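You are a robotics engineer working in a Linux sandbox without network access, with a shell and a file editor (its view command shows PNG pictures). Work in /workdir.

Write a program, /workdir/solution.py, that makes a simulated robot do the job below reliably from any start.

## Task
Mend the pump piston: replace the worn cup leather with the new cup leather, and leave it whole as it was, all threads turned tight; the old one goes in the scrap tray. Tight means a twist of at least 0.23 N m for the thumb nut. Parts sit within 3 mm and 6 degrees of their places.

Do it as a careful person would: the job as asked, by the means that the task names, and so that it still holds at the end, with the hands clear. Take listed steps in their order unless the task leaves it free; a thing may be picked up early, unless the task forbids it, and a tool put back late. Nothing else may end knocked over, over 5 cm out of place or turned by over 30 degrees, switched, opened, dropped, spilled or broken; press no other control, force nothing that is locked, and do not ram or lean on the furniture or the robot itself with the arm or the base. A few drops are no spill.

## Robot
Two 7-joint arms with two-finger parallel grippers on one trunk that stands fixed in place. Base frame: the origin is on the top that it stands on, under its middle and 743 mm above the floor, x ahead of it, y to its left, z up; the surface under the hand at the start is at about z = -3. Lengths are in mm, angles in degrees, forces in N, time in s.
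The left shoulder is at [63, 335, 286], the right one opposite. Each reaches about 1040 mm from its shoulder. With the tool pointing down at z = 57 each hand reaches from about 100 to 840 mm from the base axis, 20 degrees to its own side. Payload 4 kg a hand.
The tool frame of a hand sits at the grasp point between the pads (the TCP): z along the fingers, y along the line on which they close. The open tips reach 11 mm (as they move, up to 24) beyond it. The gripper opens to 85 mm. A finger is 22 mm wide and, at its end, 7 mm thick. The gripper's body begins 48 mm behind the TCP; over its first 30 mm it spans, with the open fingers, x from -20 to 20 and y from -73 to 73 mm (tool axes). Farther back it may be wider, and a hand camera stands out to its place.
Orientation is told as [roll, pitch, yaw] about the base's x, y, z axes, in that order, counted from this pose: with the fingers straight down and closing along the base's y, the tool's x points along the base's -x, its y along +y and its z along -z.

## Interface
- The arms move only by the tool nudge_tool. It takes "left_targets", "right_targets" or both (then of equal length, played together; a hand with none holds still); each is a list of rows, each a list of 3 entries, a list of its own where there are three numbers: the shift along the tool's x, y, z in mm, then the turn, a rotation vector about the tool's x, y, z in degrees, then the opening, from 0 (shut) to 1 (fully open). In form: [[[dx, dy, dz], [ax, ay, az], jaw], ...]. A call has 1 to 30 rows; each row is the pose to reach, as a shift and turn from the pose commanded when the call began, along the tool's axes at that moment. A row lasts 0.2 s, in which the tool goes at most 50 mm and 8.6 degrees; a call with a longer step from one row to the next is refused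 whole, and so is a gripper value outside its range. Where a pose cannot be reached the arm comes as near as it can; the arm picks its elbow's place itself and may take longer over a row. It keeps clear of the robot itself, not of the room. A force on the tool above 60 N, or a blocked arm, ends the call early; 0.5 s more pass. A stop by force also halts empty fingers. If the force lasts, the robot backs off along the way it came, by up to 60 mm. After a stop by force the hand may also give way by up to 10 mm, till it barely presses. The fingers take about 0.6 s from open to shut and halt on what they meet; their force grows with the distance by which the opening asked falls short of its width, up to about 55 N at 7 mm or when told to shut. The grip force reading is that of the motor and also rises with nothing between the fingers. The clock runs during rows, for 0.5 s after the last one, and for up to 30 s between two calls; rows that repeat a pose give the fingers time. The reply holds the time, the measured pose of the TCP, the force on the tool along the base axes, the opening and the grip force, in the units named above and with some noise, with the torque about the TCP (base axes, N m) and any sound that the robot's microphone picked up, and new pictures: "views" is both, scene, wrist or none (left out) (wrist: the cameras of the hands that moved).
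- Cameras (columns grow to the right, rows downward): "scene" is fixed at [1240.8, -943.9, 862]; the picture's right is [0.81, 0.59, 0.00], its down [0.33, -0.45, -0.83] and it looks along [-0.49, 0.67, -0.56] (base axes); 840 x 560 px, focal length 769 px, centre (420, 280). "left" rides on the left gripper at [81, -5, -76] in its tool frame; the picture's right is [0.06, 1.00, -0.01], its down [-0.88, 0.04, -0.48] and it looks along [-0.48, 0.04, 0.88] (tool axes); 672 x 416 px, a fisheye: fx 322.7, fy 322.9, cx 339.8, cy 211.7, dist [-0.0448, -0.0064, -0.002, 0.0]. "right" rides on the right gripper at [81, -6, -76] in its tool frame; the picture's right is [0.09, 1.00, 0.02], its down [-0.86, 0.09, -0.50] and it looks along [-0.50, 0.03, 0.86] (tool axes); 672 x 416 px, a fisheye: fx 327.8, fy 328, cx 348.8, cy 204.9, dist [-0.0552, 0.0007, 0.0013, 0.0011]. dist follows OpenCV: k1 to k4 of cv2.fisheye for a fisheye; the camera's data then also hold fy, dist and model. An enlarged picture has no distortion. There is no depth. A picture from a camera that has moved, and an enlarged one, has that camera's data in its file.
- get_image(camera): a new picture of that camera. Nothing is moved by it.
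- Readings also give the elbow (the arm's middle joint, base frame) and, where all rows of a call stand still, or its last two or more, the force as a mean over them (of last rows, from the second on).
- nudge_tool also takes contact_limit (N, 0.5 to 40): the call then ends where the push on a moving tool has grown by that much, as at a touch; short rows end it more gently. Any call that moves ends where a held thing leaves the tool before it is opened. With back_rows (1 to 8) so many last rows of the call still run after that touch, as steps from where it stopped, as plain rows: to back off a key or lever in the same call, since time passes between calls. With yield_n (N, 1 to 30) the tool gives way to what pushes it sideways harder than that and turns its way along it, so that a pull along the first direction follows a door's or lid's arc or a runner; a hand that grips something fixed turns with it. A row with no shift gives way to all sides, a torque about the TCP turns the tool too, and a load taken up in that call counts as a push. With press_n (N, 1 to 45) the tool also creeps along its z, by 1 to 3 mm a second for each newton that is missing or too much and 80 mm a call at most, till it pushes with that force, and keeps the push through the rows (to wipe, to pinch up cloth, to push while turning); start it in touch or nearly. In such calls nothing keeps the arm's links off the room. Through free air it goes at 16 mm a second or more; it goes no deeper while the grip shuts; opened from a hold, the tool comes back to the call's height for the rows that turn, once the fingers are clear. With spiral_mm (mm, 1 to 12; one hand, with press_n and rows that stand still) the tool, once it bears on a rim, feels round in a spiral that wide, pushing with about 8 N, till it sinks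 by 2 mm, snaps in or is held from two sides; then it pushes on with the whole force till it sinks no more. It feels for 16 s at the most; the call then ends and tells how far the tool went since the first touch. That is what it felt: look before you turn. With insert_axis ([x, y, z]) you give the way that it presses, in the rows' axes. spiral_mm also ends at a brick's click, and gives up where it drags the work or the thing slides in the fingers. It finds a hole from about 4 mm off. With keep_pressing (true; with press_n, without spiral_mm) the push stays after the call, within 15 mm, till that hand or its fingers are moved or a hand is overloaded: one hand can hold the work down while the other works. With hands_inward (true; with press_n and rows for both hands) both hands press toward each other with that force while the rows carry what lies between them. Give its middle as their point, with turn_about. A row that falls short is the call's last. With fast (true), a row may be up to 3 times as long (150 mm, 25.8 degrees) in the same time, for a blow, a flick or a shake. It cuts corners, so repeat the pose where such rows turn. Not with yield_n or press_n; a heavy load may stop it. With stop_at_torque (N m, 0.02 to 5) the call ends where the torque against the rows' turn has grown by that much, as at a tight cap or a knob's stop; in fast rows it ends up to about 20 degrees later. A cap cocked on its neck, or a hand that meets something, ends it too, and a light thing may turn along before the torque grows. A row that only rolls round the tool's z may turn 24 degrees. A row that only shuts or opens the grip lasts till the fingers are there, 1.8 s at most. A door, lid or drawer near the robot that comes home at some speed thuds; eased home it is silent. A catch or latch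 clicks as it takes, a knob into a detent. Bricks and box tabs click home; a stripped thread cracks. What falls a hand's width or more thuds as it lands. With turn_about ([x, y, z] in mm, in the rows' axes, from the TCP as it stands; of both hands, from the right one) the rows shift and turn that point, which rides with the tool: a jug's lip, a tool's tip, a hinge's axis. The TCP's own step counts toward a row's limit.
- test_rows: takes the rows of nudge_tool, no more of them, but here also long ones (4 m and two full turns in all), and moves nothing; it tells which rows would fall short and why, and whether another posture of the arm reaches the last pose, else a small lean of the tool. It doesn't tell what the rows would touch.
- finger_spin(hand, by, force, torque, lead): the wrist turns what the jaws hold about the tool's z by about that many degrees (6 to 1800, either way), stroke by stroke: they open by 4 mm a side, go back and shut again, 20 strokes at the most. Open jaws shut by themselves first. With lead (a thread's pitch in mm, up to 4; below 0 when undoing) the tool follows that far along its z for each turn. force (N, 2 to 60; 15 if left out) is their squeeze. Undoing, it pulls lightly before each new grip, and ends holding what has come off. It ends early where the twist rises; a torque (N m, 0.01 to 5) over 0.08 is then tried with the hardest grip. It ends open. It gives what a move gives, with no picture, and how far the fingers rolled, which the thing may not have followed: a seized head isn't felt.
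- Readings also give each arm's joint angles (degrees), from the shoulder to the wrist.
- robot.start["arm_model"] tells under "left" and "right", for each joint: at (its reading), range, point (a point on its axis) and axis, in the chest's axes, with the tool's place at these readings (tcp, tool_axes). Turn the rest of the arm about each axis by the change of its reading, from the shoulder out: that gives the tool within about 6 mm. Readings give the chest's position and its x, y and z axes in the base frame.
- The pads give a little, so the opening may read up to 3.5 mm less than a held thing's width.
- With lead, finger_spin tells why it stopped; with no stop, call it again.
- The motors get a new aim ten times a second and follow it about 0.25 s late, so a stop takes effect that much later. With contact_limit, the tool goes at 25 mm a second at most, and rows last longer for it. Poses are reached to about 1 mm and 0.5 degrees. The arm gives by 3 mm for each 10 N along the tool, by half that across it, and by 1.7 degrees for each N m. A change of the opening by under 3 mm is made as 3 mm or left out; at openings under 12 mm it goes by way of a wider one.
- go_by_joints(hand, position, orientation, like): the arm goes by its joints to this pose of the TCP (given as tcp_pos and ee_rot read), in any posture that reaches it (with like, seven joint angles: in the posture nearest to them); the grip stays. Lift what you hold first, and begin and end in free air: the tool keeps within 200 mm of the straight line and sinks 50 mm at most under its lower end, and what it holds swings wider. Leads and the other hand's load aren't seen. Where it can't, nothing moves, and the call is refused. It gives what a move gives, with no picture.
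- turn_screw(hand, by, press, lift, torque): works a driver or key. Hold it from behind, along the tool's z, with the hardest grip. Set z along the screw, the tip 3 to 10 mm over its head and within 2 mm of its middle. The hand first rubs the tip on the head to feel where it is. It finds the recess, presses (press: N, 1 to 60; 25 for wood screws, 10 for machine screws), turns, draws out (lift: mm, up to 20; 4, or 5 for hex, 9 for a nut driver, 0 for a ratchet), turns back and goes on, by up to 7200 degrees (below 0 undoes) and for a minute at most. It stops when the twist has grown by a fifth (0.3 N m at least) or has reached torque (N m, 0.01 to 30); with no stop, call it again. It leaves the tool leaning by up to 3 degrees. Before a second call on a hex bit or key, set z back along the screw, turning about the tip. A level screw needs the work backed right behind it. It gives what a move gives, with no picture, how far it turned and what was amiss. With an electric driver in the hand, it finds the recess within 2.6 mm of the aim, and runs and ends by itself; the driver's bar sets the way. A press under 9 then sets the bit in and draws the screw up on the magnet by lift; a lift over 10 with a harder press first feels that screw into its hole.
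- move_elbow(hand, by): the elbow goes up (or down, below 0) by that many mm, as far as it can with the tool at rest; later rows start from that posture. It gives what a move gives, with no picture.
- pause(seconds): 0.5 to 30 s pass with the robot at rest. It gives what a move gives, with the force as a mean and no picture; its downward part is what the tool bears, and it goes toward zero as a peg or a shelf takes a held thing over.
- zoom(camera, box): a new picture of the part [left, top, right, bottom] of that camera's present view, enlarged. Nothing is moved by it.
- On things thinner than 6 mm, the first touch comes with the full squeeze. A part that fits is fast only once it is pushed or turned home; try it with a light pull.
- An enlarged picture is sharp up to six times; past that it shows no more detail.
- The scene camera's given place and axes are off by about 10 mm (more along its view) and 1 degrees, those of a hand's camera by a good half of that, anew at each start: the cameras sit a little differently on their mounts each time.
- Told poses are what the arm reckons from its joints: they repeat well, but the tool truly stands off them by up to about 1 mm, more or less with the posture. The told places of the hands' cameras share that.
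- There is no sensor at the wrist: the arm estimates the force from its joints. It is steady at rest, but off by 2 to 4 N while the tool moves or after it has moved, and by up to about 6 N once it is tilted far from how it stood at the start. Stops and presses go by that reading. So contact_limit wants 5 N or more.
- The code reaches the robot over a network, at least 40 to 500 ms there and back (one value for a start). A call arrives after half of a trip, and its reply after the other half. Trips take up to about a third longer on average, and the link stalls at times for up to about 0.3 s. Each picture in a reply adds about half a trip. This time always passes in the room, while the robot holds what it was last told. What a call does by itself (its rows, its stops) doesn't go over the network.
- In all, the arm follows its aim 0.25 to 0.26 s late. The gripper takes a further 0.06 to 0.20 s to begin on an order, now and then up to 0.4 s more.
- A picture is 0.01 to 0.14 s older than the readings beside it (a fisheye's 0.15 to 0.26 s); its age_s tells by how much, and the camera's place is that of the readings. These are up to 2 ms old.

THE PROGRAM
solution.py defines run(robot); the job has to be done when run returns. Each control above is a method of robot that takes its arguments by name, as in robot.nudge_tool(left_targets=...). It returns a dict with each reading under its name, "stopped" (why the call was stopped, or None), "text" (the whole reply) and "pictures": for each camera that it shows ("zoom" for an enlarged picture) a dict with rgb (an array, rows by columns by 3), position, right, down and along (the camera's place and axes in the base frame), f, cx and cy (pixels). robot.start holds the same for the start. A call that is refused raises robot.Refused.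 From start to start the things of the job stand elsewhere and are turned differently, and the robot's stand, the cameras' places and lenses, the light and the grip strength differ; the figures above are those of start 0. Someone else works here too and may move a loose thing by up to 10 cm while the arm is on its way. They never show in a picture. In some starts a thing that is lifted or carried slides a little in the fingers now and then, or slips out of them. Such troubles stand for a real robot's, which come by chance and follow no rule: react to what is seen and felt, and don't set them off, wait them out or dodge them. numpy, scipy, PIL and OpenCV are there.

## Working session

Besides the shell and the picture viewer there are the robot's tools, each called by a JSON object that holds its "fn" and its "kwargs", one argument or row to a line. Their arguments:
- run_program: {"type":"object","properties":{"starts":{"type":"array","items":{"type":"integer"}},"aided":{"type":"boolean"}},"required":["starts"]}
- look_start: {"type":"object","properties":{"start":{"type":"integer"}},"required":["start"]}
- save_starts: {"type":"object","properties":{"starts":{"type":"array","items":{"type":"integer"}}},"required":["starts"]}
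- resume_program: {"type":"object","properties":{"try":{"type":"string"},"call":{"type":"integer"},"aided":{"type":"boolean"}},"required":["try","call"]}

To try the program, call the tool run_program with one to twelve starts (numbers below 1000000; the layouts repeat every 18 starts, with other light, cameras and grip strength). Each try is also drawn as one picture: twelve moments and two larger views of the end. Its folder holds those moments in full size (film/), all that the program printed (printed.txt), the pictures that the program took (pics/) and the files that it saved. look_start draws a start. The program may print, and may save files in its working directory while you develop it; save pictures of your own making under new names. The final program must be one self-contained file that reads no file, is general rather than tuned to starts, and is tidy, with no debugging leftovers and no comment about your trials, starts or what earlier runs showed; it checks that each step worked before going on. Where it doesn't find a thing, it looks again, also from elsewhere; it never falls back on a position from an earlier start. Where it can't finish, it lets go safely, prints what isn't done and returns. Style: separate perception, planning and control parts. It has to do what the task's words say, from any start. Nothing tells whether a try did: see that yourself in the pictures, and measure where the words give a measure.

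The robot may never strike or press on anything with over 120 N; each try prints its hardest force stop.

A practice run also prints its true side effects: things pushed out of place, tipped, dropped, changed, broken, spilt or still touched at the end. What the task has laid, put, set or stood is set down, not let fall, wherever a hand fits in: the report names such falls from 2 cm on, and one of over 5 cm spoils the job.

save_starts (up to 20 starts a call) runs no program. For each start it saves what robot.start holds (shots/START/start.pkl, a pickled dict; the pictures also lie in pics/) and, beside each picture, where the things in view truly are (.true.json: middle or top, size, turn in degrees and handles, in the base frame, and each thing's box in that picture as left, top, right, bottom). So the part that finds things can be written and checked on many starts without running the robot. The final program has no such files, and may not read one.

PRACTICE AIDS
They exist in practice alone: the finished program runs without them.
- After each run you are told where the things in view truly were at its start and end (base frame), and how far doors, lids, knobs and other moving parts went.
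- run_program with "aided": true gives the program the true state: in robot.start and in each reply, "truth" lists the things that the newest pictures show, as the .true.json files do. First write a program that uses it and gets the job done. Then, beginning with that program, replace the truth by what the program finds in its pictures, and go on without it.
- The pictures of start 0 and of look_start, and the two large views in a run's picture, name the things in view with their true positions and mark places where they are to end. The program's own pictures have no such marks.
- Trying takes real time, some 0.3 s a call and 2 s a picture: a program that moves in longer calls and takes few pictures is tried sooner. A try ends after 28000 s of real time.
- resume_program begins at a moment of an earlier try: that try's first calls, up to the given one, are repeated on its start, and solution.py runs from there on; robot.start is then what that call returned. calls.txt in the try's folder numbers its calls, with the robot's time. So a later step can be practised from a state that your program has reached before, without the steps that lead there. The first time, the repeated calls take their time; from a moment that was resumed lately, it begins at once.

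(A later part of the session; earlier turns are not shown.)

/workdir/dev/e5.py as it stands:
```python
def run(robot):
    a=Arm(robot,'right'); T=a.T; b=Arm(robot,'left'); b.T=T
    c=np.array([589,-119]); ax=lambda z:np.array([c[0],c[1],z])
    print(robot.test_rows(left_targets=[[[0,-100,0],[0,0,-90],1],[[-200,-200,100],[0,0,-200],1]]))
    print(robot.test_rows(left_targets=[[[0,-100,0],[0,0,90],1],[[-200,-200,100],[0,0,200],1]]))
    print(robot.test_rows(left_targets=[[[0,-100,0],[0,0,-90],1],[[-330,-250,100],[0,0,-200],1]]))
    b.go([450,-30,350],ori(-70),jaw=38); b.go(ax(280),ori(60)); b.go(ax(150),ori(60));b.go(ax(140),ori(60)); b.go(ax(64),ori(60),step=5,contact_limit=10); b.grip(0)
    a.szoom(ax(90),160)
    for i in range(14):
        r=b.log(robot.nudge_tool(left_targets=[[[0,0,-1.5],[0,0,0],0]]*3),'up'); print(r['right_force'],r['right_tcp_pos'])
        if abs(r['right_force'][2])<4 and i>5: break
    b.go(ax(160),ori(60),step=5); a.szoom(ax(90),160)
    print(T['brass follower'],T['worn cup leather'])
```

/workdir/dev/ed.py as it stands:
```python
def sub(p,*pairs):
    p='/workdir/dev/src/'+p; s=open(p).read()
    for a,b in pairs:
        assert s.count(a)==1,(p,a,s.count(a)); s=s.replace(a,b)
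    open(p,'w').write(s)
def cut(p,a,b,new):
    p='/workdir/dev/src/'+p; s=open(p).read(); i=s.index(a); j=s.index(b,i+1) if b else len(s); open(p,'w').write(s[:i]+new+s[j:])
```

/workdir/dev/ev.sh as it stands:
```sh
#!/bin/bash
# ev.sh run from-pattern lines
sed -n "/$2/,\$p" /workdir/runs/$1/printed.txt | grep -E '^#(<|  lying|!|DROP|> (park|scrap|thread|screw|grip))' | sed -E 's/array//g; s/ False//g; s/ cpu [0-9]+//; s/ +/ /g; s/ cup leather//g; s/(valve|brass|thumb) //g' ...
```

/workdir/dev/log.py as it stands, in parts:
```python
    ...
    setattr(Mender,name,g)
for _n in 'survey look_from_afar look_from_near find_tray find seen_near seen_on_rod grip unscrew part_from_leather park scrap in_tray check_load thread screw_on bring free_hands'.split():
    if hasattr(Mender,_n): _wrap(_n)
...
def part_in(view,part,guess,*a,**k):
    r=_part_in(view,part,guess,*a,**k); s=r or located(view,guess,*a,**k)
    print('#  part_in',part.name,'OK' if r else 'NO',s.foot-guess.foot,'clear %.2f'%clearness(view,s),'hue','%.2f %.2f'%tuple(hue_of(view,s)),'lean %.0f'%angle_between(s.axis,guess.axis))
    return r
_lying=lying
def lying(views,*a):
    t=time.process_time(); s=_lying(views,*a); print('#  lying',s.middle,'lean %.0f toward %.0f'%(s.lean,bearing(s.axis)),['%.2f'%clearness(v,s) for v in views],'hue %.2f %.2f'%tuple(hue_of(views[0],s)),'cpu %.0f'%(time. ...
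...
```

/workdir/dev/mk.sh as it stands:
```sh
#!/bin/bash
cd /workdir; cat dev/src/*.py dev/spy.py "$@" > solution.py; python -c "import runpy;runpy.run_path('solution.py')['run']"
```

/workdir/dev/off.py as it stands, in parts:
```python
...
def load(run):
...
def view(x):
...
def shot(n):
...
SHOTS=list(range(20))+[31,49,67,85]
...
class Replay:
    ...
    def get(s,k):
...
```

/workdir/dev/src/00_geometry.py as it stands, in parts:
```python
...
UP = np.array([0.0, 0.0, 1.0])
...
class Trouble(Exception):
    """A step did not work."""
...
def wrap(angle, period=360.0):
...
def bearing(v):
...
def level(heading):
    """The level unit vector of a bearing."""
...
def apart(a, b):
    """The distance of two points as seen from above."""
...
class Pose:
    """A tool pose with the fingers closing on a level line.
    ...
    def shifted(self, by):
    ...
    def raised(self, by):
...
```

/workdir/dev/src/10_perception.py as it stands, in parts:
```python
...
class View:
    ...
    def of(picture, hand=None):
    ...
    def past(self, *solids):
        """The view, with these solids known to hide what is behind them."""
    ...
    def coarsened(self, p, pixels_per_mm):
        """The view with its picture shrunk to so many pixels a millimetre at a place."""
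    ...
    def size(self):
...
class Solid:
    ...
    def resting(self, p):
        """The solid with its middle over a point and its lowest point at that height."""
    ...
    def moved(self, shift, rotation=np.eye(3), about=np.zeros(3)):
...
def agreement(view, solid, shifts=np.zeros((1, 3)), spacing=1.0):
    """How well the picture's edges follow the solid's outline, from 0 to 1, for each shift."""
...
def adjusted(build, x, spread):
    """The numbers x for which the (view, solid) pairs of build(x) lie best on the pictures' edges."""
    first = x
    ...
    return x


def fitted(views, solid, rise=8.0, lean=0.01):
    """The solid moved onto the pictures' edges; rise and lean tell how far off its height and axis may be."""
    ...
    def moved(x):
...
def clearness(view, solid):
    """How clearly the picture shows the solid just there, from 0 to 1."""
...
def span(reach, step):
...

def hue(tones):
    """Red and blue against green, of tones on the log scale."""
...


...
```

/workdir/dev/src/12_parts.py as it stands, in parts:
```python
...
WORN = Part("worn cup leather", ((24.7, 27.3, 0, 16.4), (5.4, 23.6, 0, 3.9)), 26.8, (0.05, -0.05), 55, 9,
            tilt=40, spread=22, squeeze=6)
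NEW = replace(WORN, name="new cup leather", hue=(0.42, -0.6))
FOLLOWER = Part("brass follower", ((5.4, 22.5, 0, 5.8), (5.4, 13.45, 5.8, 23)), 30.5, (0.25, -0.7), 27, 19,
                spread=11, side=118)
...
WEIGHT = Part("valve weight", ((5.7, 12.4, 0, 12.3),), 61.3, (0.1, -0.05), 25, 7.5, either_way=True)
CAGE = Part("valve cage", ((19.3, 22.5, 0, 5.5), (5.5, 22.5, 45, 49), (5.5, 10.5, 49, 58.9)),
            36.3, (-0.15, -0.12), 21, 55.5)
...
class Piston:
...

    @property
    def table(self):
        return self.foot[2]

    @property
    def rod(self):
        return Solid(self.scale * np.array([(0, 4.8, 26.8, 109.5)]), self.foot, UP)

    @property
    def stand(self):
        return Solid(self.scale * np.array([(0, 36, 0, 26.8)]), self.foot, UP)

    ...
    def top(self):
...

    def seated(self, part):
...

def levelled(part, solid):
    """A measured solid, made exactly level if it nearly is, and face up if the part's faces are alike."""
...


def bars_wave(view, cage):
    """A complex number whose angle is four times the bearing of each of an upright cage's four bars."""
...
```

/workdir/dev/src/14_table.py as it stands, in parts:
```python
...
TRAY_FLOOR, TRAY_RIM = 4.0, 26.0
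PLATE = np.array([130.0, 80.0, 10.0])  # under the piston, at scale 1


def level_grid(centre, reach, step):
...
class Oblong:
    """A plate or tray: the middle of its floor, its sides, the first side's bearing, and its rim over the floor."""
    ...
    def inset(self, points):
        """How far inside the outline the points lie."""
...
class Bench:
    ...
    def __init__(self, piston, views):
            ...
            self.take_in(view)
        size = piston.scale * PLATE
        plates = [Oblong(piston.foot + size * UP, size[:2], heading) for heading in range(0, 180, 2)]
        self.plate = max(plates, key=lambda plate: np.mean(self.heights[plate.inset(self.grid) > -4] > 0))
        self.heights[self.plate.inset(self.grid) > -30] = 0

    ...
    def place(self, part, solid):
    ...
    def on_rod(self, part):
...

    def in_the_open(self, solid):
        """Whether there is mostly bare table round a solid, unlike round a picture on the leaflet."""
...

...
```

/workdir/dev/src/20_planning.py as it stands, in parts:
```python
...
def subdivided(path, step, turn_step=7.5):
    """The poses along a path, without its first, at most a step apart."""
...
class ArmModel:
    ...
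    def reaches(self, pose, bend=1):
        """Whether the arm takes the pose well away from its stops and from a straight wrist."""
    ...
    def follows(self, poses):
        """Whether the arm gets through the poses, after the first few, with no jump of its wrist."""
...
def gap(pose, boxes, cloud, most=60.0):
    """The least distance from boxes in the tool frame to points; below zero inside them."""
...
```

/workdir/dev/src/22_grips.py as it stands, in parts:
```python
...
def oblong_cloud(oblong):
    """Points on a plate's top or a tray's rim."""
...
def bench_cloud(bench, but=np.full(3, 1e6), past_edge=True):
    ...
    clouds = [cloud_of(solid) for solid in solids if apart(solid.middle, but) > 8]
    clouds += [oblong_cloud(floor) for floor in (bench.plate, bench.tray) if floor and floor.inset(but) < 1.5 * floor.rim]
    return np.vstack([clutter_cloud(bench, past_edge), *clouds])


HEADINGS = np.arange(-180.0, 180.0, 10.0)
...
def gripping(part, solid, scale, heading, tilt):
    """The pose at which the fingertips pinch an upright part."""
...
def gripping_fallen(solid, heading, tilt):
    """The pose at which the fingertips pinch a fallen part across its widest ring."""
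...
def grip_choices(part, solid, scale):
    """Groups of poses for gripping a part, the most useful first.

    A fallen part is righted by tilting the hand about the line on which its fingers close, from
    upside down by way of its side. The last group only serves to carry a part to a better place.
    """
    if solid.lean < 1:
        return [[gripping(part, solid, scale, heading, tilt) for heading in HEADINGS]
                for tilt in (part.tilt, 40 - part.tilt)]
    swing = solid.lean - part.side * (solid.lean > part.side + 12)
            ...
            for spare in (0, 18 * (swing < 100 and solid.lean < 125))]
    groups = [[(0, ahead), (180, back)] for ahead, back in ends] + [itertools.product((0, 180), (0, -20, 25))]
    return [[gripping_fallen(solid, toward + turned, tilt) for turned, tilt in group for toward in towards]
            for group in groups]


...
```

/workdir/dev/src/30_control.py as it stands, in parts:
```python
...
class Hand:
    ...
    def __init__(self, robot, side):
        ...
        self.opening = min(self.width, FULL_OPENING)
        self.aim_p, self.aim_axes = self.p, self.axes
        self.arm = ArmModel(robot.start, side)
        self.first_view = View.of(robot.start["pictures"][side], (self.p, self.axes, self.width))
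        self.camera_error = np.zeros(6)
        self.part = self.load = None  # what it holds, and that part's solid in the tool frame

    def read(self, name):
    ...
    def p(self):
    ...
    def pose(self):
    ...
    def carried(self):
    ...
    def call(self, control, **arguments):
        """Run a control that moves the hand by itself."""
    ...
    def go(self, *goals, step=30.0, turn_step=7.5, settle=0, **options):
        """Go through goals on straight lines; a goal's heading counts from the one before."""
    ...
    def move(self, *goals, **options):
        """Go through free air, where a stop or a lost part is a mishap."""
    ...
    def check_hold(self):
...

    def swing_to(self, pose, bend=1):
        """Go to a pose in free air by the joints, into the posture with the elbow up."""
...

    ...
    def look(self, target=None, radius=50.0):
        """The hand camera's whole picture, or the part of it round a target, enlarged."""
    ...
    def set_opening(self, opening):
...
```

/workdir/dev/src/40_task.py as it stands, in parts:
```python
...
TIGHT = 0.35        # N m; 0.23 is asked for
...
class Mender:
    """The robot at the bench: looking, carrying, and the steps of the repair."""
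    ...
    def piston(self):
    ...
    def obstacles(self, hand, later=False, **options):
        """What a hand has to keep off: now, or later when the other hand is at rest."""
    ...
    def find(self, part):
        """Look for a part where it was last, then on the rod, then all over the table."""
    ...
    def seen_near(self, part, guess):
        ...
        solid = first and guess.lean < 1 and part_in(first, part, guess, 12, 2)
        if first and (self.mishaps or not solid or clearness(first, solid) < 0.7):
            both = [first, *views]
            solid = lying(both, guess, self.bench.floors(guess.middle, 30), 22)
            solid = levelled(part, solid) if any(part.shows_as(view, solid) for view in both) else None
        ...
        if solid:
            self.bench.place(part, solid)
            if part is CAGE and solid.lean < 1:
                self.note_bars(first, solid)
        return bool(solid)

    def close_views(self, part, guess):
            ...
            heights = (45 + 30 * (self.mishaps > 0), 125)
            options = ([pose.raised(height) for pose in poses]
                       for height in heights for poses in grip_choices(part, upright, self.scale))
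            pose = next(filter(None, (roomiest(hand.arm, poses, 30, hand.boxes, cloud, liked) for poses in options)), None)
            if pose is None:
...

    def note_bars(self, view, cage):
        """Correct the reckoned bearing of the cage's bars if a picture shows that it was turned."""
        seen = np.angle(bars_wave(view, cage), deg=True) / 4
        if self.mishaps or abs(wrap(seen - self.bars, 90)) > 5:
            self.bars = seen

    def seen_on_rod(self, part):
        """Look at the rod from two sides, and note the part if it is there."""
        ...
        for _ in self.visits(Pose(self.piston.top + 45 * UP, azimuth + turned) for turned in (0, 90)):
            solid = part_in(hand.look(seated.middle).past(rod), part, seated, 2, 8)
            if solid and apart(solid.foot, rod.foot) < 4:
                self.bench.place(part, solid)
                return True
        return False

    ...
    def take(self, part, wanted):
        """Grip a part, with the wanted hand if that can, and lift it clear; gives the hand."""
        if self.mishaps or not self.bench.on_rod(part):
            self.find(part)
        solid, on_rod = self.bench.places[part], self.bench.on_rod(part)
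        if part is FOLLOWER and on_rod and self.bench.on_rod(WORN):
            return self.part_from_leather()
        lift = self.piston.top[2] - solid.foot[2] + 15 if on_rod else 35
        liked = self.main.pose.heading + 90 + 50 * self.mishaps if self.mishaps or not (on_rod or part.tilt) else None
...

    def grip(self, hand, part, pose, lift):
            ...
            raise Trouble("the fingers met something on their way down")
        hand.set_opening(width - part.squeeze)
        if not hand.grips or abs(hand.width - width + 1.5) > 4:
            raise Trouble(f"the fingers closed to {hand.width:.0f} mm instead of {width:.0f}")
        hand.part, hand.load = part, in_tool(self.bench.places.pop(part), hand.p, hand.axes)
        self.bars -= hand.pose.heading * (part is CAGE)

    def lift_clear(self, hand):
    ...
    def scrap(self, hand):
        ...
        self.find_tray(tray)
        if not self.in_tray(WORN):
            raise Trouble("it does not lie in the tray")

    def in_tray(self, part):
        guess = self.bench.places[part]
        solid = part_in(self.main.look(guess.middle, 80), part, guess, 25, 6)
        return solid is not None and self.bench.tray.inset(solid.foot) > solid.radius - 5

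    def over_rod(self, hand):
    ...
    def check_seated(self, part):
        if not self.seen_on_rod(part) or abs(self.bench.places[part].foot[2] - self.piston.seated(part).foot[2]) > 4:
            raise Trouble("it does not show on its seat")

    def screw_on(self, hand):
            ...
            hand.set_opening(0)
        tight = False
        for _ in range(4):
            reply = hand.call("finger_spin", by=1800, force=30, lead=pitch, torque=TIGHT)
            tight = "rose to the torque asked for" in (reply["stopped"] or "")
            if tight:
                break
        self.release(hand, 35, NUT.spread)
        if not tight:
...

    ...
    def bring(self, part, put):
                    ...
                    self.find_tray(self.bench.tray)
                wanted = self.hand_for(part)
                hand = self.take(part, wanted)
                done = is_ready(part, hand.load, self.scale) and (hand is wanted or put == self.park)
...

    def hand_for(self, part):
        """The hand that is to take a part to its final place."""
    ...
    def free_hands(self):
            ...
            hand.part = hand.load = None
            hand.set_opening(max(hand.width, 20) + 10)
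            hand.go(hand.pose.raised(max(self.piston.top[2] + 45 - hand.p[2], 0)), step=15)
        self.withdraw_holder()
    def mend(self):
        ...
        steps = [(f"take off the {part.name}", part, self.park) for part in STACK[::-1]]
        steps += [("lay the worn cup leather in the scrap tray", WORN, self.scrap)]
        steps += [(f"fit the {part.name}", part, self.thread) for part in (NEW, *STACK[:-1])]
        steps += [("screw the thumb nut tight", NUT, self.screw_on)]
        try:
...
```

```bash
cd /workdir && cp -r dev/src dev/src_bak_022 && cat > /tmp/e.py <<'EOF'
exec(open('dev/ed.py').read())
# 1. only finger_spin changes the opening
sub('30_control.py',
('''        self.aim_p, self.aim_axes = self.p, self.axes
        self.opening = 0.0 if self.read("grip_force") > 5 else self.width
        return self.reading
''','''        self.aim_p, self.aim_axes = self.p, self.axes
'''),
('''    @property
    def grips(self):
        return self.read("grip_force") > 1.5 and self.width > 14
''','''    @property
    def squeezes(self):
        return self.read("grip_force") > 1.5

    @property
    def grips(self):
        """Whether the fingers hold something thicker than the rod."""
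        return self.squeezes and self.width > 14
'''),
('''    def swing_to(self, pose, bend=1):''','''    def tightens(self, pitch, torque):
        """Run the nut between the fingers down its thread; whether it got as tight as a torque."""
        self.call("finger_spin", by=1800, force=30, lead=pitch, torque=torque)
        self.opening = self.width
        return "rose to the torque asked for" in (self.reading["stopped"] or "")

    def swing_to(self, pose, bend=1):'''))
sub('40_task.py',
('''        tight = False
        for _ in range(4):
            reply = hand.call("finger_spin", by=1800, force=30, lead=pitch, torque=TIGHT)
            tight = "rose to the torque asked for" in (reply["stopped"] or "")
            if tight:
                break
''','''        tight = any(hand.tightens(pitch, TIGHT) for _ in range(4))
'''))
# 4. the stand
sub('12_parts.py',('[(0, 36, 0, 26.8)]','[(0, 23, 0, 26.8)]'))
sub('14_table.py',
('''PLATE = np.array([130.0, 80.0, 10.0])  # under the piston, at scale 1
''','''PLATE = np.array([130.0, 80.0, 10.0])  # under the piston, at scale 1
JAWS = np.array([64.0, 44.0, 22.0])    # that hold it on the plate
'''),
('''        size = piston.scale * PLATE
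        plates = [Oblong(piston.foot + size * UP, size[:2], heading) for heading in range(0, 180, 2)]
        self.plate = max(plates, key=lambda plate: np.mean(self.heights[plate.inset(self.grid) > -4] > 0))
''','''        size, jaws = piston.scale * PLATE, piston.scale * JAWS
        plates = [Oblong(piston.foot + size * UP, size[:2], heading) for heading in range(0, 180, 2)]
        self.plate = max(plates, key=lambda plate: np.mean(self.heights[plate.inset(self.grid) > -4] > 0))
        self.jaws = Oblong(piston.foot + jaws * UP, jaws[:2], self.plate.heading)
'''),
('''    def in_the_open(self, solid):''','''    def is_seated(self, part):
        return self.on_rod(part) and abs(self.places[part].foot[2] - self.piston.seated(part).foot[2]) < 4

    def in_tray(self, solid):
        return self.tray.inset(solid.middle) > solid.radius - 5

    def in_the_open(self, solid):'''))
sub('22_grips.py',
('''    clouds += [oblong_cloud(floor) for floor in (bench.plate, bench.tray) if floor and floor.inset(but) < 1.5 * floor.rim]
''','''    clouds += [oblong_cloud(oblong) for oblong in (bench.plate, bench.jaws, bench.tray)
               if oblong and oblong.inset(but) < 1.5 * oblong.rim]
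'''),
('''    upside down by way of its side. The last group only serves to carry a part to a better place.
''','''    upside down by way of its side. The later groups only serve to carry a part to a better place.
'''),
('''for tilt in (part.tilt, 40 - part.tilt)]''','''for tilt in (part.tilt, 20, 40 - part.tilt, -25, 55)]'''),
('''    groups = [[(0, ahead), (180, back)] for ahead, back in ends] + [itertools.product((0, 180), (0, -20, 25))]
    return [[gripping_fallen(solid, toward + turned, tilt) for turned, tilt in group for toward in towards]
            for group in groups]
''','''    groups = [[(toward + turned, tilt) for toward in towards for turned, tilt in ((0, ahead), (180, back))]
              for ahead, back in ends]
    for askew in 0.1, 0.45:
        headings = [heading for heading in bearing(solid.axis) + HEADINGS if abs(solid.axis @ level(heading + 90)) < askew]
        groups += [itertools.product(headings, tilts) for tilts in ((0, -20, 25), (-40, 50))]
    return [[gripping_fallen(solid, heading, tilt) for heading, tilt in group] for group in groups]
'''))
# 5. and 6.
sub('40_task.py',
('''        hand.set_opening(width - part.squeeze)
        if not hand.grips or abs(hand.width - width + 1.5) > 4:
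            raise Trouble(f"the fingers closed to {hand.width:.0f} mm instead of {width:.0f}")
''','''        hand.set_opening(width - part.squeeze)
        closed = hand.width
        if not hand.grips or abs(closed - width + 1.5) > 4:
            hand.set_opening(width + part.spread)
            raise Trouble(f"the fingers closed to {closed:.0f} mm instead of {width:.0f}")
'''),
('''            hand.set_opening(max(hand.width, 20) + 10)
''','''            if hand.squeezes:
                hand.set_opening(max(hand.width, 20) + 10)
'''),
('''        if self.mishaps or not self.bench.on_rod(part):
            self.find(part)
        solid, on_rod''','''        solid, on_rod'''),
('''                wanted = self.hand_for(part)
                hand = self.take''','''                if self.mishaps or not self.bench.on_rod(part):
                    self.find(part)
                if self.fell_into_place(part, put):
                    return
                wanted = self.hand_for(part)
                hand = self.take'''),
('''    def hand_for(self, part):''','''    def fell_into_place(self, part, put):
        """Whether a part that got away lies where it is to go. The cage has to be turned right, too."""
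        if put == self.scrap:
            return self.mishaps > 2 and self.bench.in_tray(self.bench.places[part])
        return put == self.thread and self.bench.is_seated(part) and (part is not CAGE or self.mishaps > 2)

    def hand_for(self, part):'''),
('''        if not self.seen_on_rod(part) or abs(self.bench.places[part].foot[2] - self.piston.seated(part).foot[2]) > 4:
''','''        if not (self.seen_on_rod(part) and self.bench.is_seated(part)):
'''),
('''        if not self.in_tray(WORN):
            raise Trouble("it does not lie in the tray")

    def in_tray(self, part):
        guess = self.bench.places[part]
        solid = part_in(self.main.look(guess.middle, 80), part, guess, 25, 6)
        return solid is not None and self.bench.tray.inset(solid.foot) > solid.radius - 5
''','''        guess = self.bench.places[WORN]
        solid = part_in(self.main.look(guess.middle, 80), WORN, guess, 25, 6)
        if not (solid and self.bench.in_tray(solid)):
            raise Trouble("it does not show in the tray")
'''),
('''            solid = part_in(hand.look(seated.middle).past(rod), part, seated, 2, 8)
            if solid and apart(solid.foot, rod.foot) < 4:
                self.bench.place(part, solid)
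''','''            view = hand.look(seated.middle).past(rod)
            solid = part_in(view, part, seated, 2, 8)
            if solid and apart(solid.foot, rod.foot) < 4:
                self.note(part, solid, view)
'''),
('''            self.bench.place(part, solid)
            if part is CAGE and solid.lean < 1:
                self.note_bars(first, solid)
''','''            self.note(part, solid, first)
'''),
('''    def note_bars(self, view, cage):
        """Correct the reckoned bearing of the cage's bars if a picture shows that it was turned."""
        seen = np.angle(bars_wave(view, cage), deg=True) / 4
        if self.mishaps or abs(wrap(seen - self.bars, 90)) > 5:
            self.bars = seen
''','''    def note(self, part, solid, view):
        """Note where a part is seen, and the bearing of the cage's bars if it may have been turned."""
        self.bench.place(part, solid)
        if part is CAGE and solid.lean < 1:
            seen = np.angle(bars_wave(view, solid), deg=True) / 4
            if self.mishaps or abs(wrap(seen - self.bars, 90)) > 5:
                self.bars = seen
'''),
('''            options = ([pose.raised(height) for pose in poses]
                       for height in heights for poses in grip_choices(part, upright, self.scale))
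''','''            options = ([gripping(part, upright, self.scale, heading, tilt).raised(height) for heading in HEADINGS]
                       for tilt, height in itertools.product((0, 40), heights))
'''),
('''        if first and (self.mishaps or not solid or clearness(first, solid) < 0.7):
''','''        if first and (self.mishaps or not solid or not surely_upright(first, part, solid)):
'''))
sub('12_parts.py',
('''def levelled(part, solid):''','''def surely_upright(view, part, solid):
    """Whether a picture shows a part clearly as upright, and more clearly than as upside down."""
    flipped = fitted([view], replace(solid, axis=-UP).resting(solid.foot), 2)
    return clearness(view, solid) > max(0.7, 0 if part.either_way else clearness(view, flipped) + 0.05)


def levelled(part, solid):'''))
EOF
python /tmp/e.py && dev/mk.sh dev/log.py && cat > /tmp/t.py <<'EOF'
exec(open('dev/off.py').read())
for n in SHOTS:
    st,V,T=shot(n); t=T.get('new cup leather'); print(n,t and (t['tilt'],t['size']),end=' | ')
print()
for run in ['022_start4','022_start9','022_start13']:
    m=load(run)
    print(run,[(k,x['tag'][10:13],x['T'].get(x['tag'][10:],{}).get('tilt'),int(Pose.of(np.zeros(3),view(x).hand[1]).tilt)) for k,x in enumerate(m) if x['tag'].startswith('seen_near')])
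EOF
python /tmp/t.py
```

```text
0 (0, [55.0, 55.0, 16.0]) | 1 (0, [57.0, 57.0, 17.0]) | 2 (0, [58.0, 58.0, 17.0]) | 3 (0, [60.0, 60.0, 18.0]) | 4 (0, [55.0, 55.0, 16.0]) | 5 (0, [54.0, 54.0, 16.0]) | 6 (0, [60.0, 60.0, 18.0]) | 7 (0, [61.0, 61.0, 18.0]) | 8 (0, [57.0, 57.0, 17.0]) | 9 (0, [56.0, 56.0, 17.0]) | 10 (0, [53.0, 53.0, 16.0]) | 11 (0, [53.0, 53.0, 16.0]) | 12 (0, [57.0, 57.0, 17.0]) | 13 (0, [54.0, 54.0, 16.0]) | 14 (0, [60.0, 60.0, 18.0]) | 15 (0, [54.0, 54.0, 16.0]) | 16 (0, [55.0, 55.0, 16.0]) | 17 (0, [58.0, 58.0, 17.0]) | 18 (0, [55.0, 55.0, 16.0]) | 19 (0, [57.0, 57.0, 17.0]) | 31 (0, [54.0, 54.0, 16.0]) | 49 (0, [54.0, 54.0, 16.0]) | 67 (0, [54.0, 54.0, 16.0]) | 85 (0, [54.0, 54.0, 16.0]) | 
022_start4 [(15, 'new', 0, 40), (21, 'wor', 14, 39), (22, 'wor', 14, 40), (23, 'wor', 14, 40), (24, 'wor', 14, 39), (26, 'wor', 0, 39), (27, 'wor', 0, 40), (29, 'wor', 0, 40), (30, 'wor', 0, 40), (32, 'wor', 0, 39), (33, 'wor', 0, 40), (35, 'wor', 0, 39), (36, 'wor', 0, 40), (38, 'wor', 0, 40), (39, 'wor', 0, 39), (41, 'wor', 88, 39), (42, 'wor', 88, 40), (44, 'wor', 0, 39), (45, 'wor', 0, 40), (47, 'wor', 0, 39), (48, 'wor', 0, 39), (50, 'wor', 0, 40), (51, 'wor', 0, 40), (53, 'wor', 88, 40), (54, 'wor', 88, 39), (56, 'wor', 0, 39), (57, 'wor', 0, 39), (59, 'wor', 88, 40), (60, 'wor', 88, 39), (62, 'wor', 0, 40), (63, 'wor', 0, 39), (65, 'wor', 88, 39), (66, 'wor', 88, 39)]
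022_start9 [(16, 'new', 0, 40), (21, 'val', 90, 0), (22, 'val', 90, 0), (23, 'val', 0, 0), (24, 'val', 0, 0), (28, 'bra', 0, 0), (29, 'bra', 0, 0), (33, 'bra', 0, 0), (34, 'bra', 0, 0), (45, 'wor', 0, 39), (46, 'wor', 0, 39)]
022_start13 [(15, 'new', 0, 39), (19, 'thu', 0, 0), (20, 'thu', 0, 0), (24, 'val', 169, 0), (25, 'val', 169, 0), (26, 'val', 169, 0), (27, 'val', 169, 0)]
```

```bash
cd /workdir && cat > /tmp/e.py <<'EOF'
exec(open('dev/ed.py').read())
cut('10_perception.py','def lying(','def hue(','''def lying(views, solid, side, spots, reach):
    """The solid in the pose, of all that rest within reach of some spots, that pictures show best.

    Poses in which it can lie by itself, on a face or at the lean of its side, are favoured.
    """
    axes = [np.cos(lean) * UP + np.sin(lean) * level(heading) for lean in np.linspace(0, np.pi, 11)
            for heading in np.linspace(0, 360, int(24 * np.sin(lean)) + 1, endpoint=False)]
    shifts = np.array(list(itertools.product(span(reach, 1.5), span(reach, 1.5), [0])))
    coarse, guesses = [view.coarsened(spots[0], 1.0) for view in views], []
    for axis, spot in itertools.product(axes, spots):
        guess = replace(solid, axis=axis).resting(spot)
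        scores = sum(agreement(view, guess, shifts, 4.0) for view in coarse)
        guesses.append((scores.max(), guess.moved(shifts[scores.argmax()])))
    tries = [fitted(views, guess, 4, 10) for _, guess in sorted(guesses, key=lambda one: -one[0])[:10]]
    tries += [fitted(views, guess, 2) for _, guess in guesses if abs(guess.axis[2]) > 0.99]
    return max(tries, key=lambda found: np.mean([clearness(view, found) for view in views])
               + 0.06 * any(abs(found.lean - lean) < 6 for lean in (0, side, 180)))


''')
sub('40_task.py',('lying(both, guess, self.bench.floors','lying(both, guess, part.side, self.bench.floors'))
EOF
python /tmp/e.py; cat > dev/drop.py <<'EOF'


# Development harness: lets parts fall on purpose, so that the recovery can be tested.
_travel=Mender.travel; _dropped=[]; _rng=[]
def _dtravel(self,hand,goal):
    if not _rng: _rng.append(np.random.default_rng(int(abs(self.robot.start['right_tcp_pos'][0])*10+self.robot.start['pictures']['scene']['f']*100)+SEED))
    g=_rng[0]; part=hand.part
    if part and not self.mishaps and len(_dropped)<DROPS and max(goal.p[2],hand.p[2])>110 and g.random()<CHANCE.get(part.name,.25):
        _dropped.append(part); top=goal if goal.p[2]>hand.p[2] else hand.pose; low=hand.pose if top is goal else goal
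        way=level(bearing(low.p-top.p)); P=top.shifted(way*g.uniform(0,110))
        _travel(self,hand,P)
        for _ in range(20):
            Q=replace(P.raised(g.uniform(10,50)),tilt=g.uniform(-50,75))
            if hand.arm.reaches(Q) and hand.arm.follows(subdivided([P,Q],30)) and gap(Q,hand.boxes,self.obstacles(hand))>10: hand.move(P.raised(Q.p[2]-P.p[2]),Q); break
        print('#DROP',part.name,'%.0f'%apart(hand.p,self.piston.foot),'lean %.0f'%hand.carried.lean); hand.set_opening(80); hand.go(hand.pose.raised(15),replace(hand.pose.raised(15),tilt=P.tilt)); hand.set_opening(0); hand.check_hold()
    _travel(self,hand,goal)
Mender.travel=_dtravel
SEED,DROPS,CHANCE=1,4,{'thumb nut':.4,'valve cage':.3,'brass follower':.4,'new cup leather':.8,'worn cup leather':.5}
MOST_MISHAPS=4
EOF
sed -i "s/ scrap in_tray / scrap /" dev/log.py; dev/mk.sh dev/log.py dev/drop.py
```

```text
(no output)
```

{"fn": "run_program", "kwargs": {
  "starts": [13,4,5,16,17,10],
  "aided": true
}}

```text
start 13: the program ran to its end; ended at 339 s after 169 calls; force stops 0; side effects: none; picture: runs/023_start13/film.png
truly, at the start (base frame, mm): new cup leather middle [284.0, -148.0, 8.0], turned 159.0 degrees; brass follower middle [144.0, -171.0, 42.0], turned 90.0 degrees; valve rubber middle [144.0, -171.0, 57.0], turned 90.0 degrees; valve weight middle [144.0, -171.0, 67.0], turned 90.0 degrees; valve cage middle [144.0, -171.0, 65.0], turned 90.0 degrees; thumb nut middle [144.0, -171.0, 103.0], turned -104.0 degrees; worn cup leather middle [144.0, -171.0, 35.0], turned 90.0 degrees; scrap tray top [122.0, 109.0, 4.0], turned 88.0 degrees; firebrick middle [389.0, -345.0, 11.0], turned 43.0 degrees
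truly, at the end (base frame, mm): new cup leather middle [284.0, -148.0, 8.0], turned 159.0 degrees; brass follower middle [145.0, -171.0, 42.0], turned 91.0 degrees; valve rubber middle [231.0, -255.0, 4.0], turned 98.0 degrees; valve weight middle [43.0, -153.0, 6.0], turned 101.0 degrees; valve cage middle [279.0, -11.0, 29.0], turned 91.0 degrees; thumb nut middle [144.0, -32.0, 7.0], turned -95.0 degrees; worn cup leather middle [145.0, -171.0, 35.0], turned 91.0 degrees; scrap tray top [122.0, 109.0, 4.0], turned 88.0 degrees; firebrick middle [389.0, -345.0, 11.0], turned 43.0 degrees
                                                                                                                                                                                                                                                                                                                                                                                                                                                                                                                                                                                                                                                                                                                                                                                                                                                                                                                                                                                                                                                                                                                                                                                                                                                                                                                                                                                                                                                                                                                                                                                                                                                                                                                                                                                                                                                                       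                                                                                                                                                                                                                                                                                                                                                                                   
valve rubber: the valve rubber slipped out of the fingers | valve rubber: the left hand has no free way | valve rubber: the left hand has no free way | valve rubber: the left hand has no free way | Stopped: the tries with the valve rubber failed. Not done: take off the valve rubber; take off the brass follower; lay the worn cu

start 4: the program ran to its end; ended at 444 s after 190 calls; force stops 0; side effects: none; picture: runs/023_start4/film.png
truly, at the start (base frame, mm): new cup leather middle [571.0, -133.0, 4.0], turned 28.0 degrees; brass follower middle [434.0, -141.0, 38.0], turned 1.0 degrees; valve rubber middle [434.0, -141.0, 53.0], turned 1.0 degrees; valve weight middle [434.0, -141.0, 63.0], turned 1.0 degrees; valve cage middle [434.0, -141.0, 62.0], turned 1.0 degrees; thumb nut middle [434.0, -141.0, 99.0], turned -143.0 degrees; worn cup leather middle [434.0, -141.0, 31.0], turned 1.0 degrees; scrap tray top [745.0, -93.0, 0.0], turned 17.0 degrees; pump piston leaflet middle [409.0, 114.0, 131.0], turned -1.0 degrees; firebrick middle [211.0, -367.0, 7.0], turned 50.0 degrees; tallow crock middle [693.0, 252.0, 28.0], turned 53.0 degrees
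truly, at the end (base frame, mm): 
                                                                                                                                                                                                                                                                                                                                                                                                                                                                                                                                                                                                                                                                                                                                                                                                                                                                                                                                                                                                                                                                                                                                                                                                                                                                                                                                                                                                                                                                                                                                                                                                                                                                                                                                                                                                                                                                                                                                                                                                                                                                                                                                                                                                                                                          
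thumb nut: the thumb nut slipped out of the fingers | thumb nut: there is no free spot on the table | thumb nut: there is no free spot on the table | thumb nut: there is no free spot on the table | Stopped: the tries with the thumb nut failed. Not done: take off the thumb nut; take off the valve cage; take off the valve weight

start 5: the program ran to its end; ended at 1283 s after 438 calls; force stops 0; side effects: none; picture: runs/023_start5/film.png
truly, at the start (base frame, mm): new cup leather middle [405.0, -192.0, 3.0], turned 134.0 degrees; brass follower middle [427.0, -72.0, 37.0], turned 0.0 degrees; valve rubber middle [427.0, -72.0, 52.0], turned 0.0 degrees; valve weight middle [427.0, -72.0, 62.0], turned 0.0 degrees; valve cage middle [427.0, -72.0, 60.0], turned 0.0 degrees; thumb nut middle [427.0, -72.0, 97.0], turned -7.0 degrees; worn cup leather middle [427.0, -72.0, 30.0], turned 0.0 degrees; scrap tray top [719.0, -41.0, -1.0], turned 6.0 degrees; pump piston leaflet middle [408.0, 273.0, 136.0], turned 1.0 degrees; firebrick middle [258.0, -299.0, 6.0], turned 29.0 degrees
truly, at the end (base frame, mm): new cup leather middle [426.0, -72.0, 30.0], turned -165.0 degrees; brass follower middle [427.0, -72.0, 37.0], turned -96.0 degrees; valve rubber middle [427.0, -72.0, 52.0], turned -126.0 degrees; valve weight middle [427.0, -71.0, 62.0], turned 81.0 degrees; valve cage middle [284.0, 53.0, 17.0], turned -110.0 degrees; thumb nut middle [407.0, 42.0, 2.0], turned -61.0 degrees; worn cup leather middle [724.0, -36.0, 7.0], turned -41.0 degrees; scrap tray top [720.0, -41.0, -1.0], turned 6.0 degrees; pump piston leaflet middle [408.0, 273.0, 136.0], turned 1.0 degrees; tallow crock middle [783.0, 373.0, 26.0], turned 18.0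 degrees
                                                                                                                                                                                                                                                                                                                                                                                                                                                                                                                                                                                                                                                                                                                                                                                                                                                                                                                                                                                                                                                                                                                                                                                                                                                                                                                                                                                                                                                                                                                                                                                                                                                                                                                                                                                                                                                                                                                                                                                                                                                                                                                                                                                  
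slipped out of the fingers | valve rubber: it does not go down the rod | valve cage: the valve cage slipped out of the fingers | valve cage: the fingers closed to 47 mm instead of 44 | valve cage: the fingers closed to 47 mm instead of 44 | valve cage: the fingers closed to 47 mm instead of 44 | Stopped: the tries with the valve cage failed. Not done: fit the valve cage; screw the thumb nut tight.

start 16: the program ran to its end; ended at 437 s after 185 calls; force stops 0; side effects: none; picture: runs/023_start16/film.png
truly, at the start (base frame, mm): new cup leather middle [577.0, -303.0, 7.0], turned -97.0 degrees; brass follower middle [560.0, -149.0, 41.0], turned 0.0 degrees; valve rubber middle [560.0, -149.0, 57.0], turned 0.0 degrees; valve cage middle [560.0, -149.0, 65.0], turned 0.0 degrees; thumb nut middle [560.0, -149.0, 104.0], turned -115.0 degrees; worn cup leather middle [560.0, -149.0, 34.0], turned 0.0 degrees; scrap tray top [858.0, -140.0, 2.0], turned 19.0 degrees; pump piston leaflet middle [530.0, 70.0, 142.0], turned -12.0 degrees; firebrick middle [360.0, -346.0, 10.0], turned 34.0 degrees; tallow crock middle [834.0, 222.0, 27.0], turned -34.0 degrees
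truly, at the end (base frame, mm): new cup leather middle [577.0, -303.0, 7.0], turned -97.0 degrees; brass follower middle [560.0, -149.0, 41.0], turned 0.0 degrees; valve rubber middle [560.0, -149.0, 57.0], turned 0.0 degrees; valve weight middle [746.0, -134.0, 5.0], turned 17.0 degrees; valve cage middle [388.0, -118.0, 28.0], turned 0.0 degrees; thumb nut middle [694.0, -260.0, 6.0], turned 180.0 degrees; worn cup leather middle [560.0, -149.0, 34.0], turned 0.0 degrees; scrap tray top [858.0, -140.0, 2.0], turned 19.0 degrees; pump piston leaflet middle [530.0, 70.0, 142.0], turned -12.0 degrees; firebrick middle [360.0, -346.0, 10.0], turned 34.0 degrees
                                                                                                                                                                                                                                                                                                                                                                                                                                                                                                                                                                                                                                                                                                                                                                                                                                                                                                                                                                                                                                                                                                                                                                                                                                                                                                                                                                                                                                                                                                                                                                                                                                                                                                                                                                                                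                                                                                                                                                                                                                                                                                                                                                                                                          
thumb nut: the thumb nut slipped out of the fingers | valve weight: the valve weight slipped out of the fingers | valve weight: no hand has room to grip it | valve weight: no hand has room to grip it | valve weight: no hand has room to grip it | Stopped: the tries with the valve weight failed. Not done: take off the valve weight; take off the valve rubber; take off the bras

start 17: the program ran to its end; ended at 1087 s after 395 calls; force stops 0; side effects: none; picture: runs/023_start17/film.png
truly, at the start (base frame, mm): new cup leather middle [383.0, -14.0, 7.0], turned 39.0 degrees; brass follower middle [402.0, -124.0, 44.0], turned -4.0 degrees; valve rubber middle [402.0, -124.0, 60.0], turned -4.0 degrees; valve weight middle [402.0, -124.0, 71.0], turned -4.0 degrees; valve cage middle [402.0, -124.0, 69.0], turned -4.0 degrees; thumb nut middle [402.0, -124.0, 108.0], turned -4.0 degrees; worn cup leather middle [402.0, -124.0, 36.0], turned -4.0 degrees; scrap tray top [707.0, -112.0, 3.0], turned 7.0 degrees; pump piston leaflet middle [342.0, 230.0, 122.0], turned 7.0 degrees; firebrick middle [191.0, -313.0, 10.0], turned -28.0 degrees
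truly, at the end (base frame, mm): new cup leather middle [302.0, 114.0, 28.0], turned 49.0 degrees; brass follower middle [275.0, 27.0, 11.0], turned -5.0 degrees; valve rubber middle [266.0, -101.0, 3.0], turned -5.0 degrees; valve weight middle [539.0, -148.0, 5.0], turned -5.0 degrees; valve cage middle [521.0, 20.0, 30.0], turned -3.0 degrees; thumb nut middle [452.0, -256.0, 6.0], turned -174.0 degrees; worn cup leather middle [708.0, -112.0, 12.0], turned -67.0 degrees; scrap tray top [707.0, -112.0, 3.0], turned 7.0 degrees; pump piston leaflet middle [342.0, 230.0, 122.0], turned 7.0 degrees; tallow crock middle [709.0, 295.0, 28.0], turned 45.0 degrees
                                                                                                                                                                                                                                                                                                                                                                                                                                                                                                                                                                                                                                                                                                                                                                                                                                                                                                                                                                                                                                                                                                                                                                                                                                                                                                                                                                                                                                                                                                                                                                                                                                                                                                                                                                                                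                                                                                                                                                                                                                                                                                                                                                                                  
ommanded pose is n | new cup leather: the new cup leather slipped out of the fingers | new cup leather: the fingers closed to 52 mm instead of 58 | new cup leather: the fingers closed to 52 mm instead of 58 | new cup leather: the fingers closed to 52 mm instead of 58 | Stopped: the tries with the new cup leather failed. Not done: fit the new cup leather; fit the brass follower; fit the valve rubbe

start 10: the program ran to its end; ended at 859 s after 340 calls; force stops 0; side effects: piston worn was dropped, not set down; picture: runs/023_start10/film.png
truly, at the start (base frame, mm): new cup leather middle [576.0, 2.0, -1.0], turned -103.0 degrees; brass follower middle [535.0, -97.0, 32.0], turned 5.0 degrees; valve rubber middle [535.0, -97.0, 47.0], turned 5.0 degrees; valve weight middle [535.0, -97.0, 57.0], turned 5.0 degrees; valve cage middle [535.0, -97.0, 55.0], turned 5.0 degrees; thumb nut middle [535.0, -97.0, 90.0], turned 5.0 degrees; worn cup leather middle [535.0, -97.0, 25.0], turned 5.0 degrees; scrap tray top [831.0, -63.0, -5.0], turned -4.0 degrees; firebrick middle [314.0, -316.0, 2.0], turned 4.0 degrees; pump piston leaflet middle [495.0, 258.0, 122.0], turned 22.0 degrees
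truly, at the end (base frame, mm): new cup leather middle [576.0, 2.0, -1.0], turned -103.0 degrees; brass follower middle [383.0, -41.0, 2.0], turned 3.0 degrees; valve rubber middle [664.0, -49.0, -6.0], turned 5.0 degrees; valve weight middle [471.0, 13.0, -3.0], turned 5.0 degrees; valve cage middle [579.0, -235.0, 19.0], turned 7.0 degrees; thumb nut middle [687.0, -152.0, -2.0], turned 104.0 degrees; worn cup leather middle [835.0, -243.0, -1.0], turned -96.0 degrees; scrap tray top [831.0, -63.0, -5.0], turned -4.0 degrees; pump piston leaflet middle [495.0, 258.0, 122.0], turned 22.0 degrees; tallow crock middle [748.0, 376.0, 22.0], turned 24.0 degrees; firebrick middle [314.0, -316.0, 2.0], turned 4.0 degrees
                                                                                                                                                                                                                                                                                                                                                                                                                                                                                                                                                                                                                                                                                                                                                                                                                                                                                                                                                                                                                                                                                                                                                                                                                                                                                                                                                                                                                                                                                                                                                                                                                                                                                                                                      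                                                                                                                                                                                                                                                                                                                                                                                                                                            
f the fingers | worn cup leather: the worn cup leather slipped out of the fingers | worn cup leather: the fingers closed to 47 mm instead of 53 | worn cup leather: the fingers closed to 47 mm instead of 53 | worn cup leather: the fingers closed to 47 mm instead of 53 | Stopped: the tries with the worn cup leather failed. Not done: lay the worn cup leather in the scrap tray; fit the new cup leather
```

```bash
cd /workdir; for r in 13 4 16; do echo == $r; W=150 dev/ev.sh 023_start$r '#DROP' 26; done
```

```text
== 13
#DROP rubber 94 lean 27
#! rubber: the rubber slipped out of the fingers
#< seen_on_rod rubber
#! rubber: the left hand has no free way
#! rubber: the left hand has no free way
#! rubber: the left hand has no free way
#! Stopped: the tries with the rubber failed. Not done: take off the rubber; take off the follower; lay the worn in the scrap tray; fit the new; fit t
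== 4
#DROP nut 90 lean 11
#! nut: the nut slipped out of the fingers
#< seen_on_rod nut
# lying [ 625.6 -355.1 3. ] lean 180 toward 135 ['0.75', '0.76'] hue 0.32 -0.71
#< seen_near nut True [ 625.6 -355.1 10.1] err [ 142.6 -135.1 -172. ] yaw 100.0 tilt 11/180
#> grip nut call 131
#> park nut call 136
#! nut: there is no free spot on the table
#> park nut call 138
#< seen_on_rod nut
# lying [ 625.9 -355.5 3. ] lean 177 toward -148 ['0.77', '0.74'] hue 0.32 -0.73
#< seen_near nut True [ 625.9 -355.5 10.2] err [0.9 0.5 0. ] yaw -12.0 tilt 180/180
#> grip nut call 153
#> park nut call 159
#! nut: there is no free spot on the table
#> park nut call 161
#< seen_on_rod nut
# lying [ 626. -355.4 3. ] lean 176 toward -125 ['0.78', '0.75'] hue 0.33 -0.72
#< seen_near nut True [ 626. -355.4 10.1] err [ 0. 0.6 -0. ] yaw -11.0 tilt 180/180
#> grip nut call 178
#> park nut call 183
#! nut: there is no free spot on the table
#> park nut call 185
#! Stopped: the tries with the nut failed. Not done: take off the nut; take off the cage; take off the weight; take off the rubber; take off the follo
== 16
#DROP nut 14 lean 27
#! nut: the nut slipped out of the fingers
#< seen_on_rod nut
# lying [ 691.9 -259.2 6.1] lean 1 toward 178 ['0.76', '0.73'] hue 0.19 -0.64
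#< seen_near nut True [ 691.9 -259.2 -1.1] err [-0.1 -0.2 0.1] yaw 180.0 tilt 0/0
#> grip nut call 117
#> park nut call 122
#> grip cage call 127
#> park cage call 132
#> grip weight call 137
#> park weight call 142
#DROP weight 81 lean 21
#! weight: the weight slipped out of the fingers
#< seen_on_rod weight
# lying [869.9 -76.1 10.8] lean 92 toward 102 ['0.46', '0.58'] hue 0.05 -0.22
#< seen_near weight True [868.5 -70.1 10.6] err [123.9 57.9 5.8] yaw 17.0 tilt 0/88
#! weight: no hand has room to grip it
# lying [849.2 -81.9 20.2] lean 91 toward 109 ['0.65', '0.62'] hue 0.06 -0.19
#< seen_near weight True [847.2 -76. 20.2] err [103.2 52.1 15.2] yaw 17.0 tilt 0/89
#! weight: no hand has room to grip it
# lying [827.7 -89.6 3.7] lean 90 toward -71 ['0.59', '0.64'] hue 0.07 -0.21
#< seen_near weight True [825.7 -83.7 3.7] err [81.7 44.4 -1.3] yaw 17.0 tilt 0/90
#! weight: no hand has room to grip it
#! Stopped: the tries with the weight failed. Not done: take off the weight; take off the rubber; take off the follower; lay the worn in the scrap tra
```

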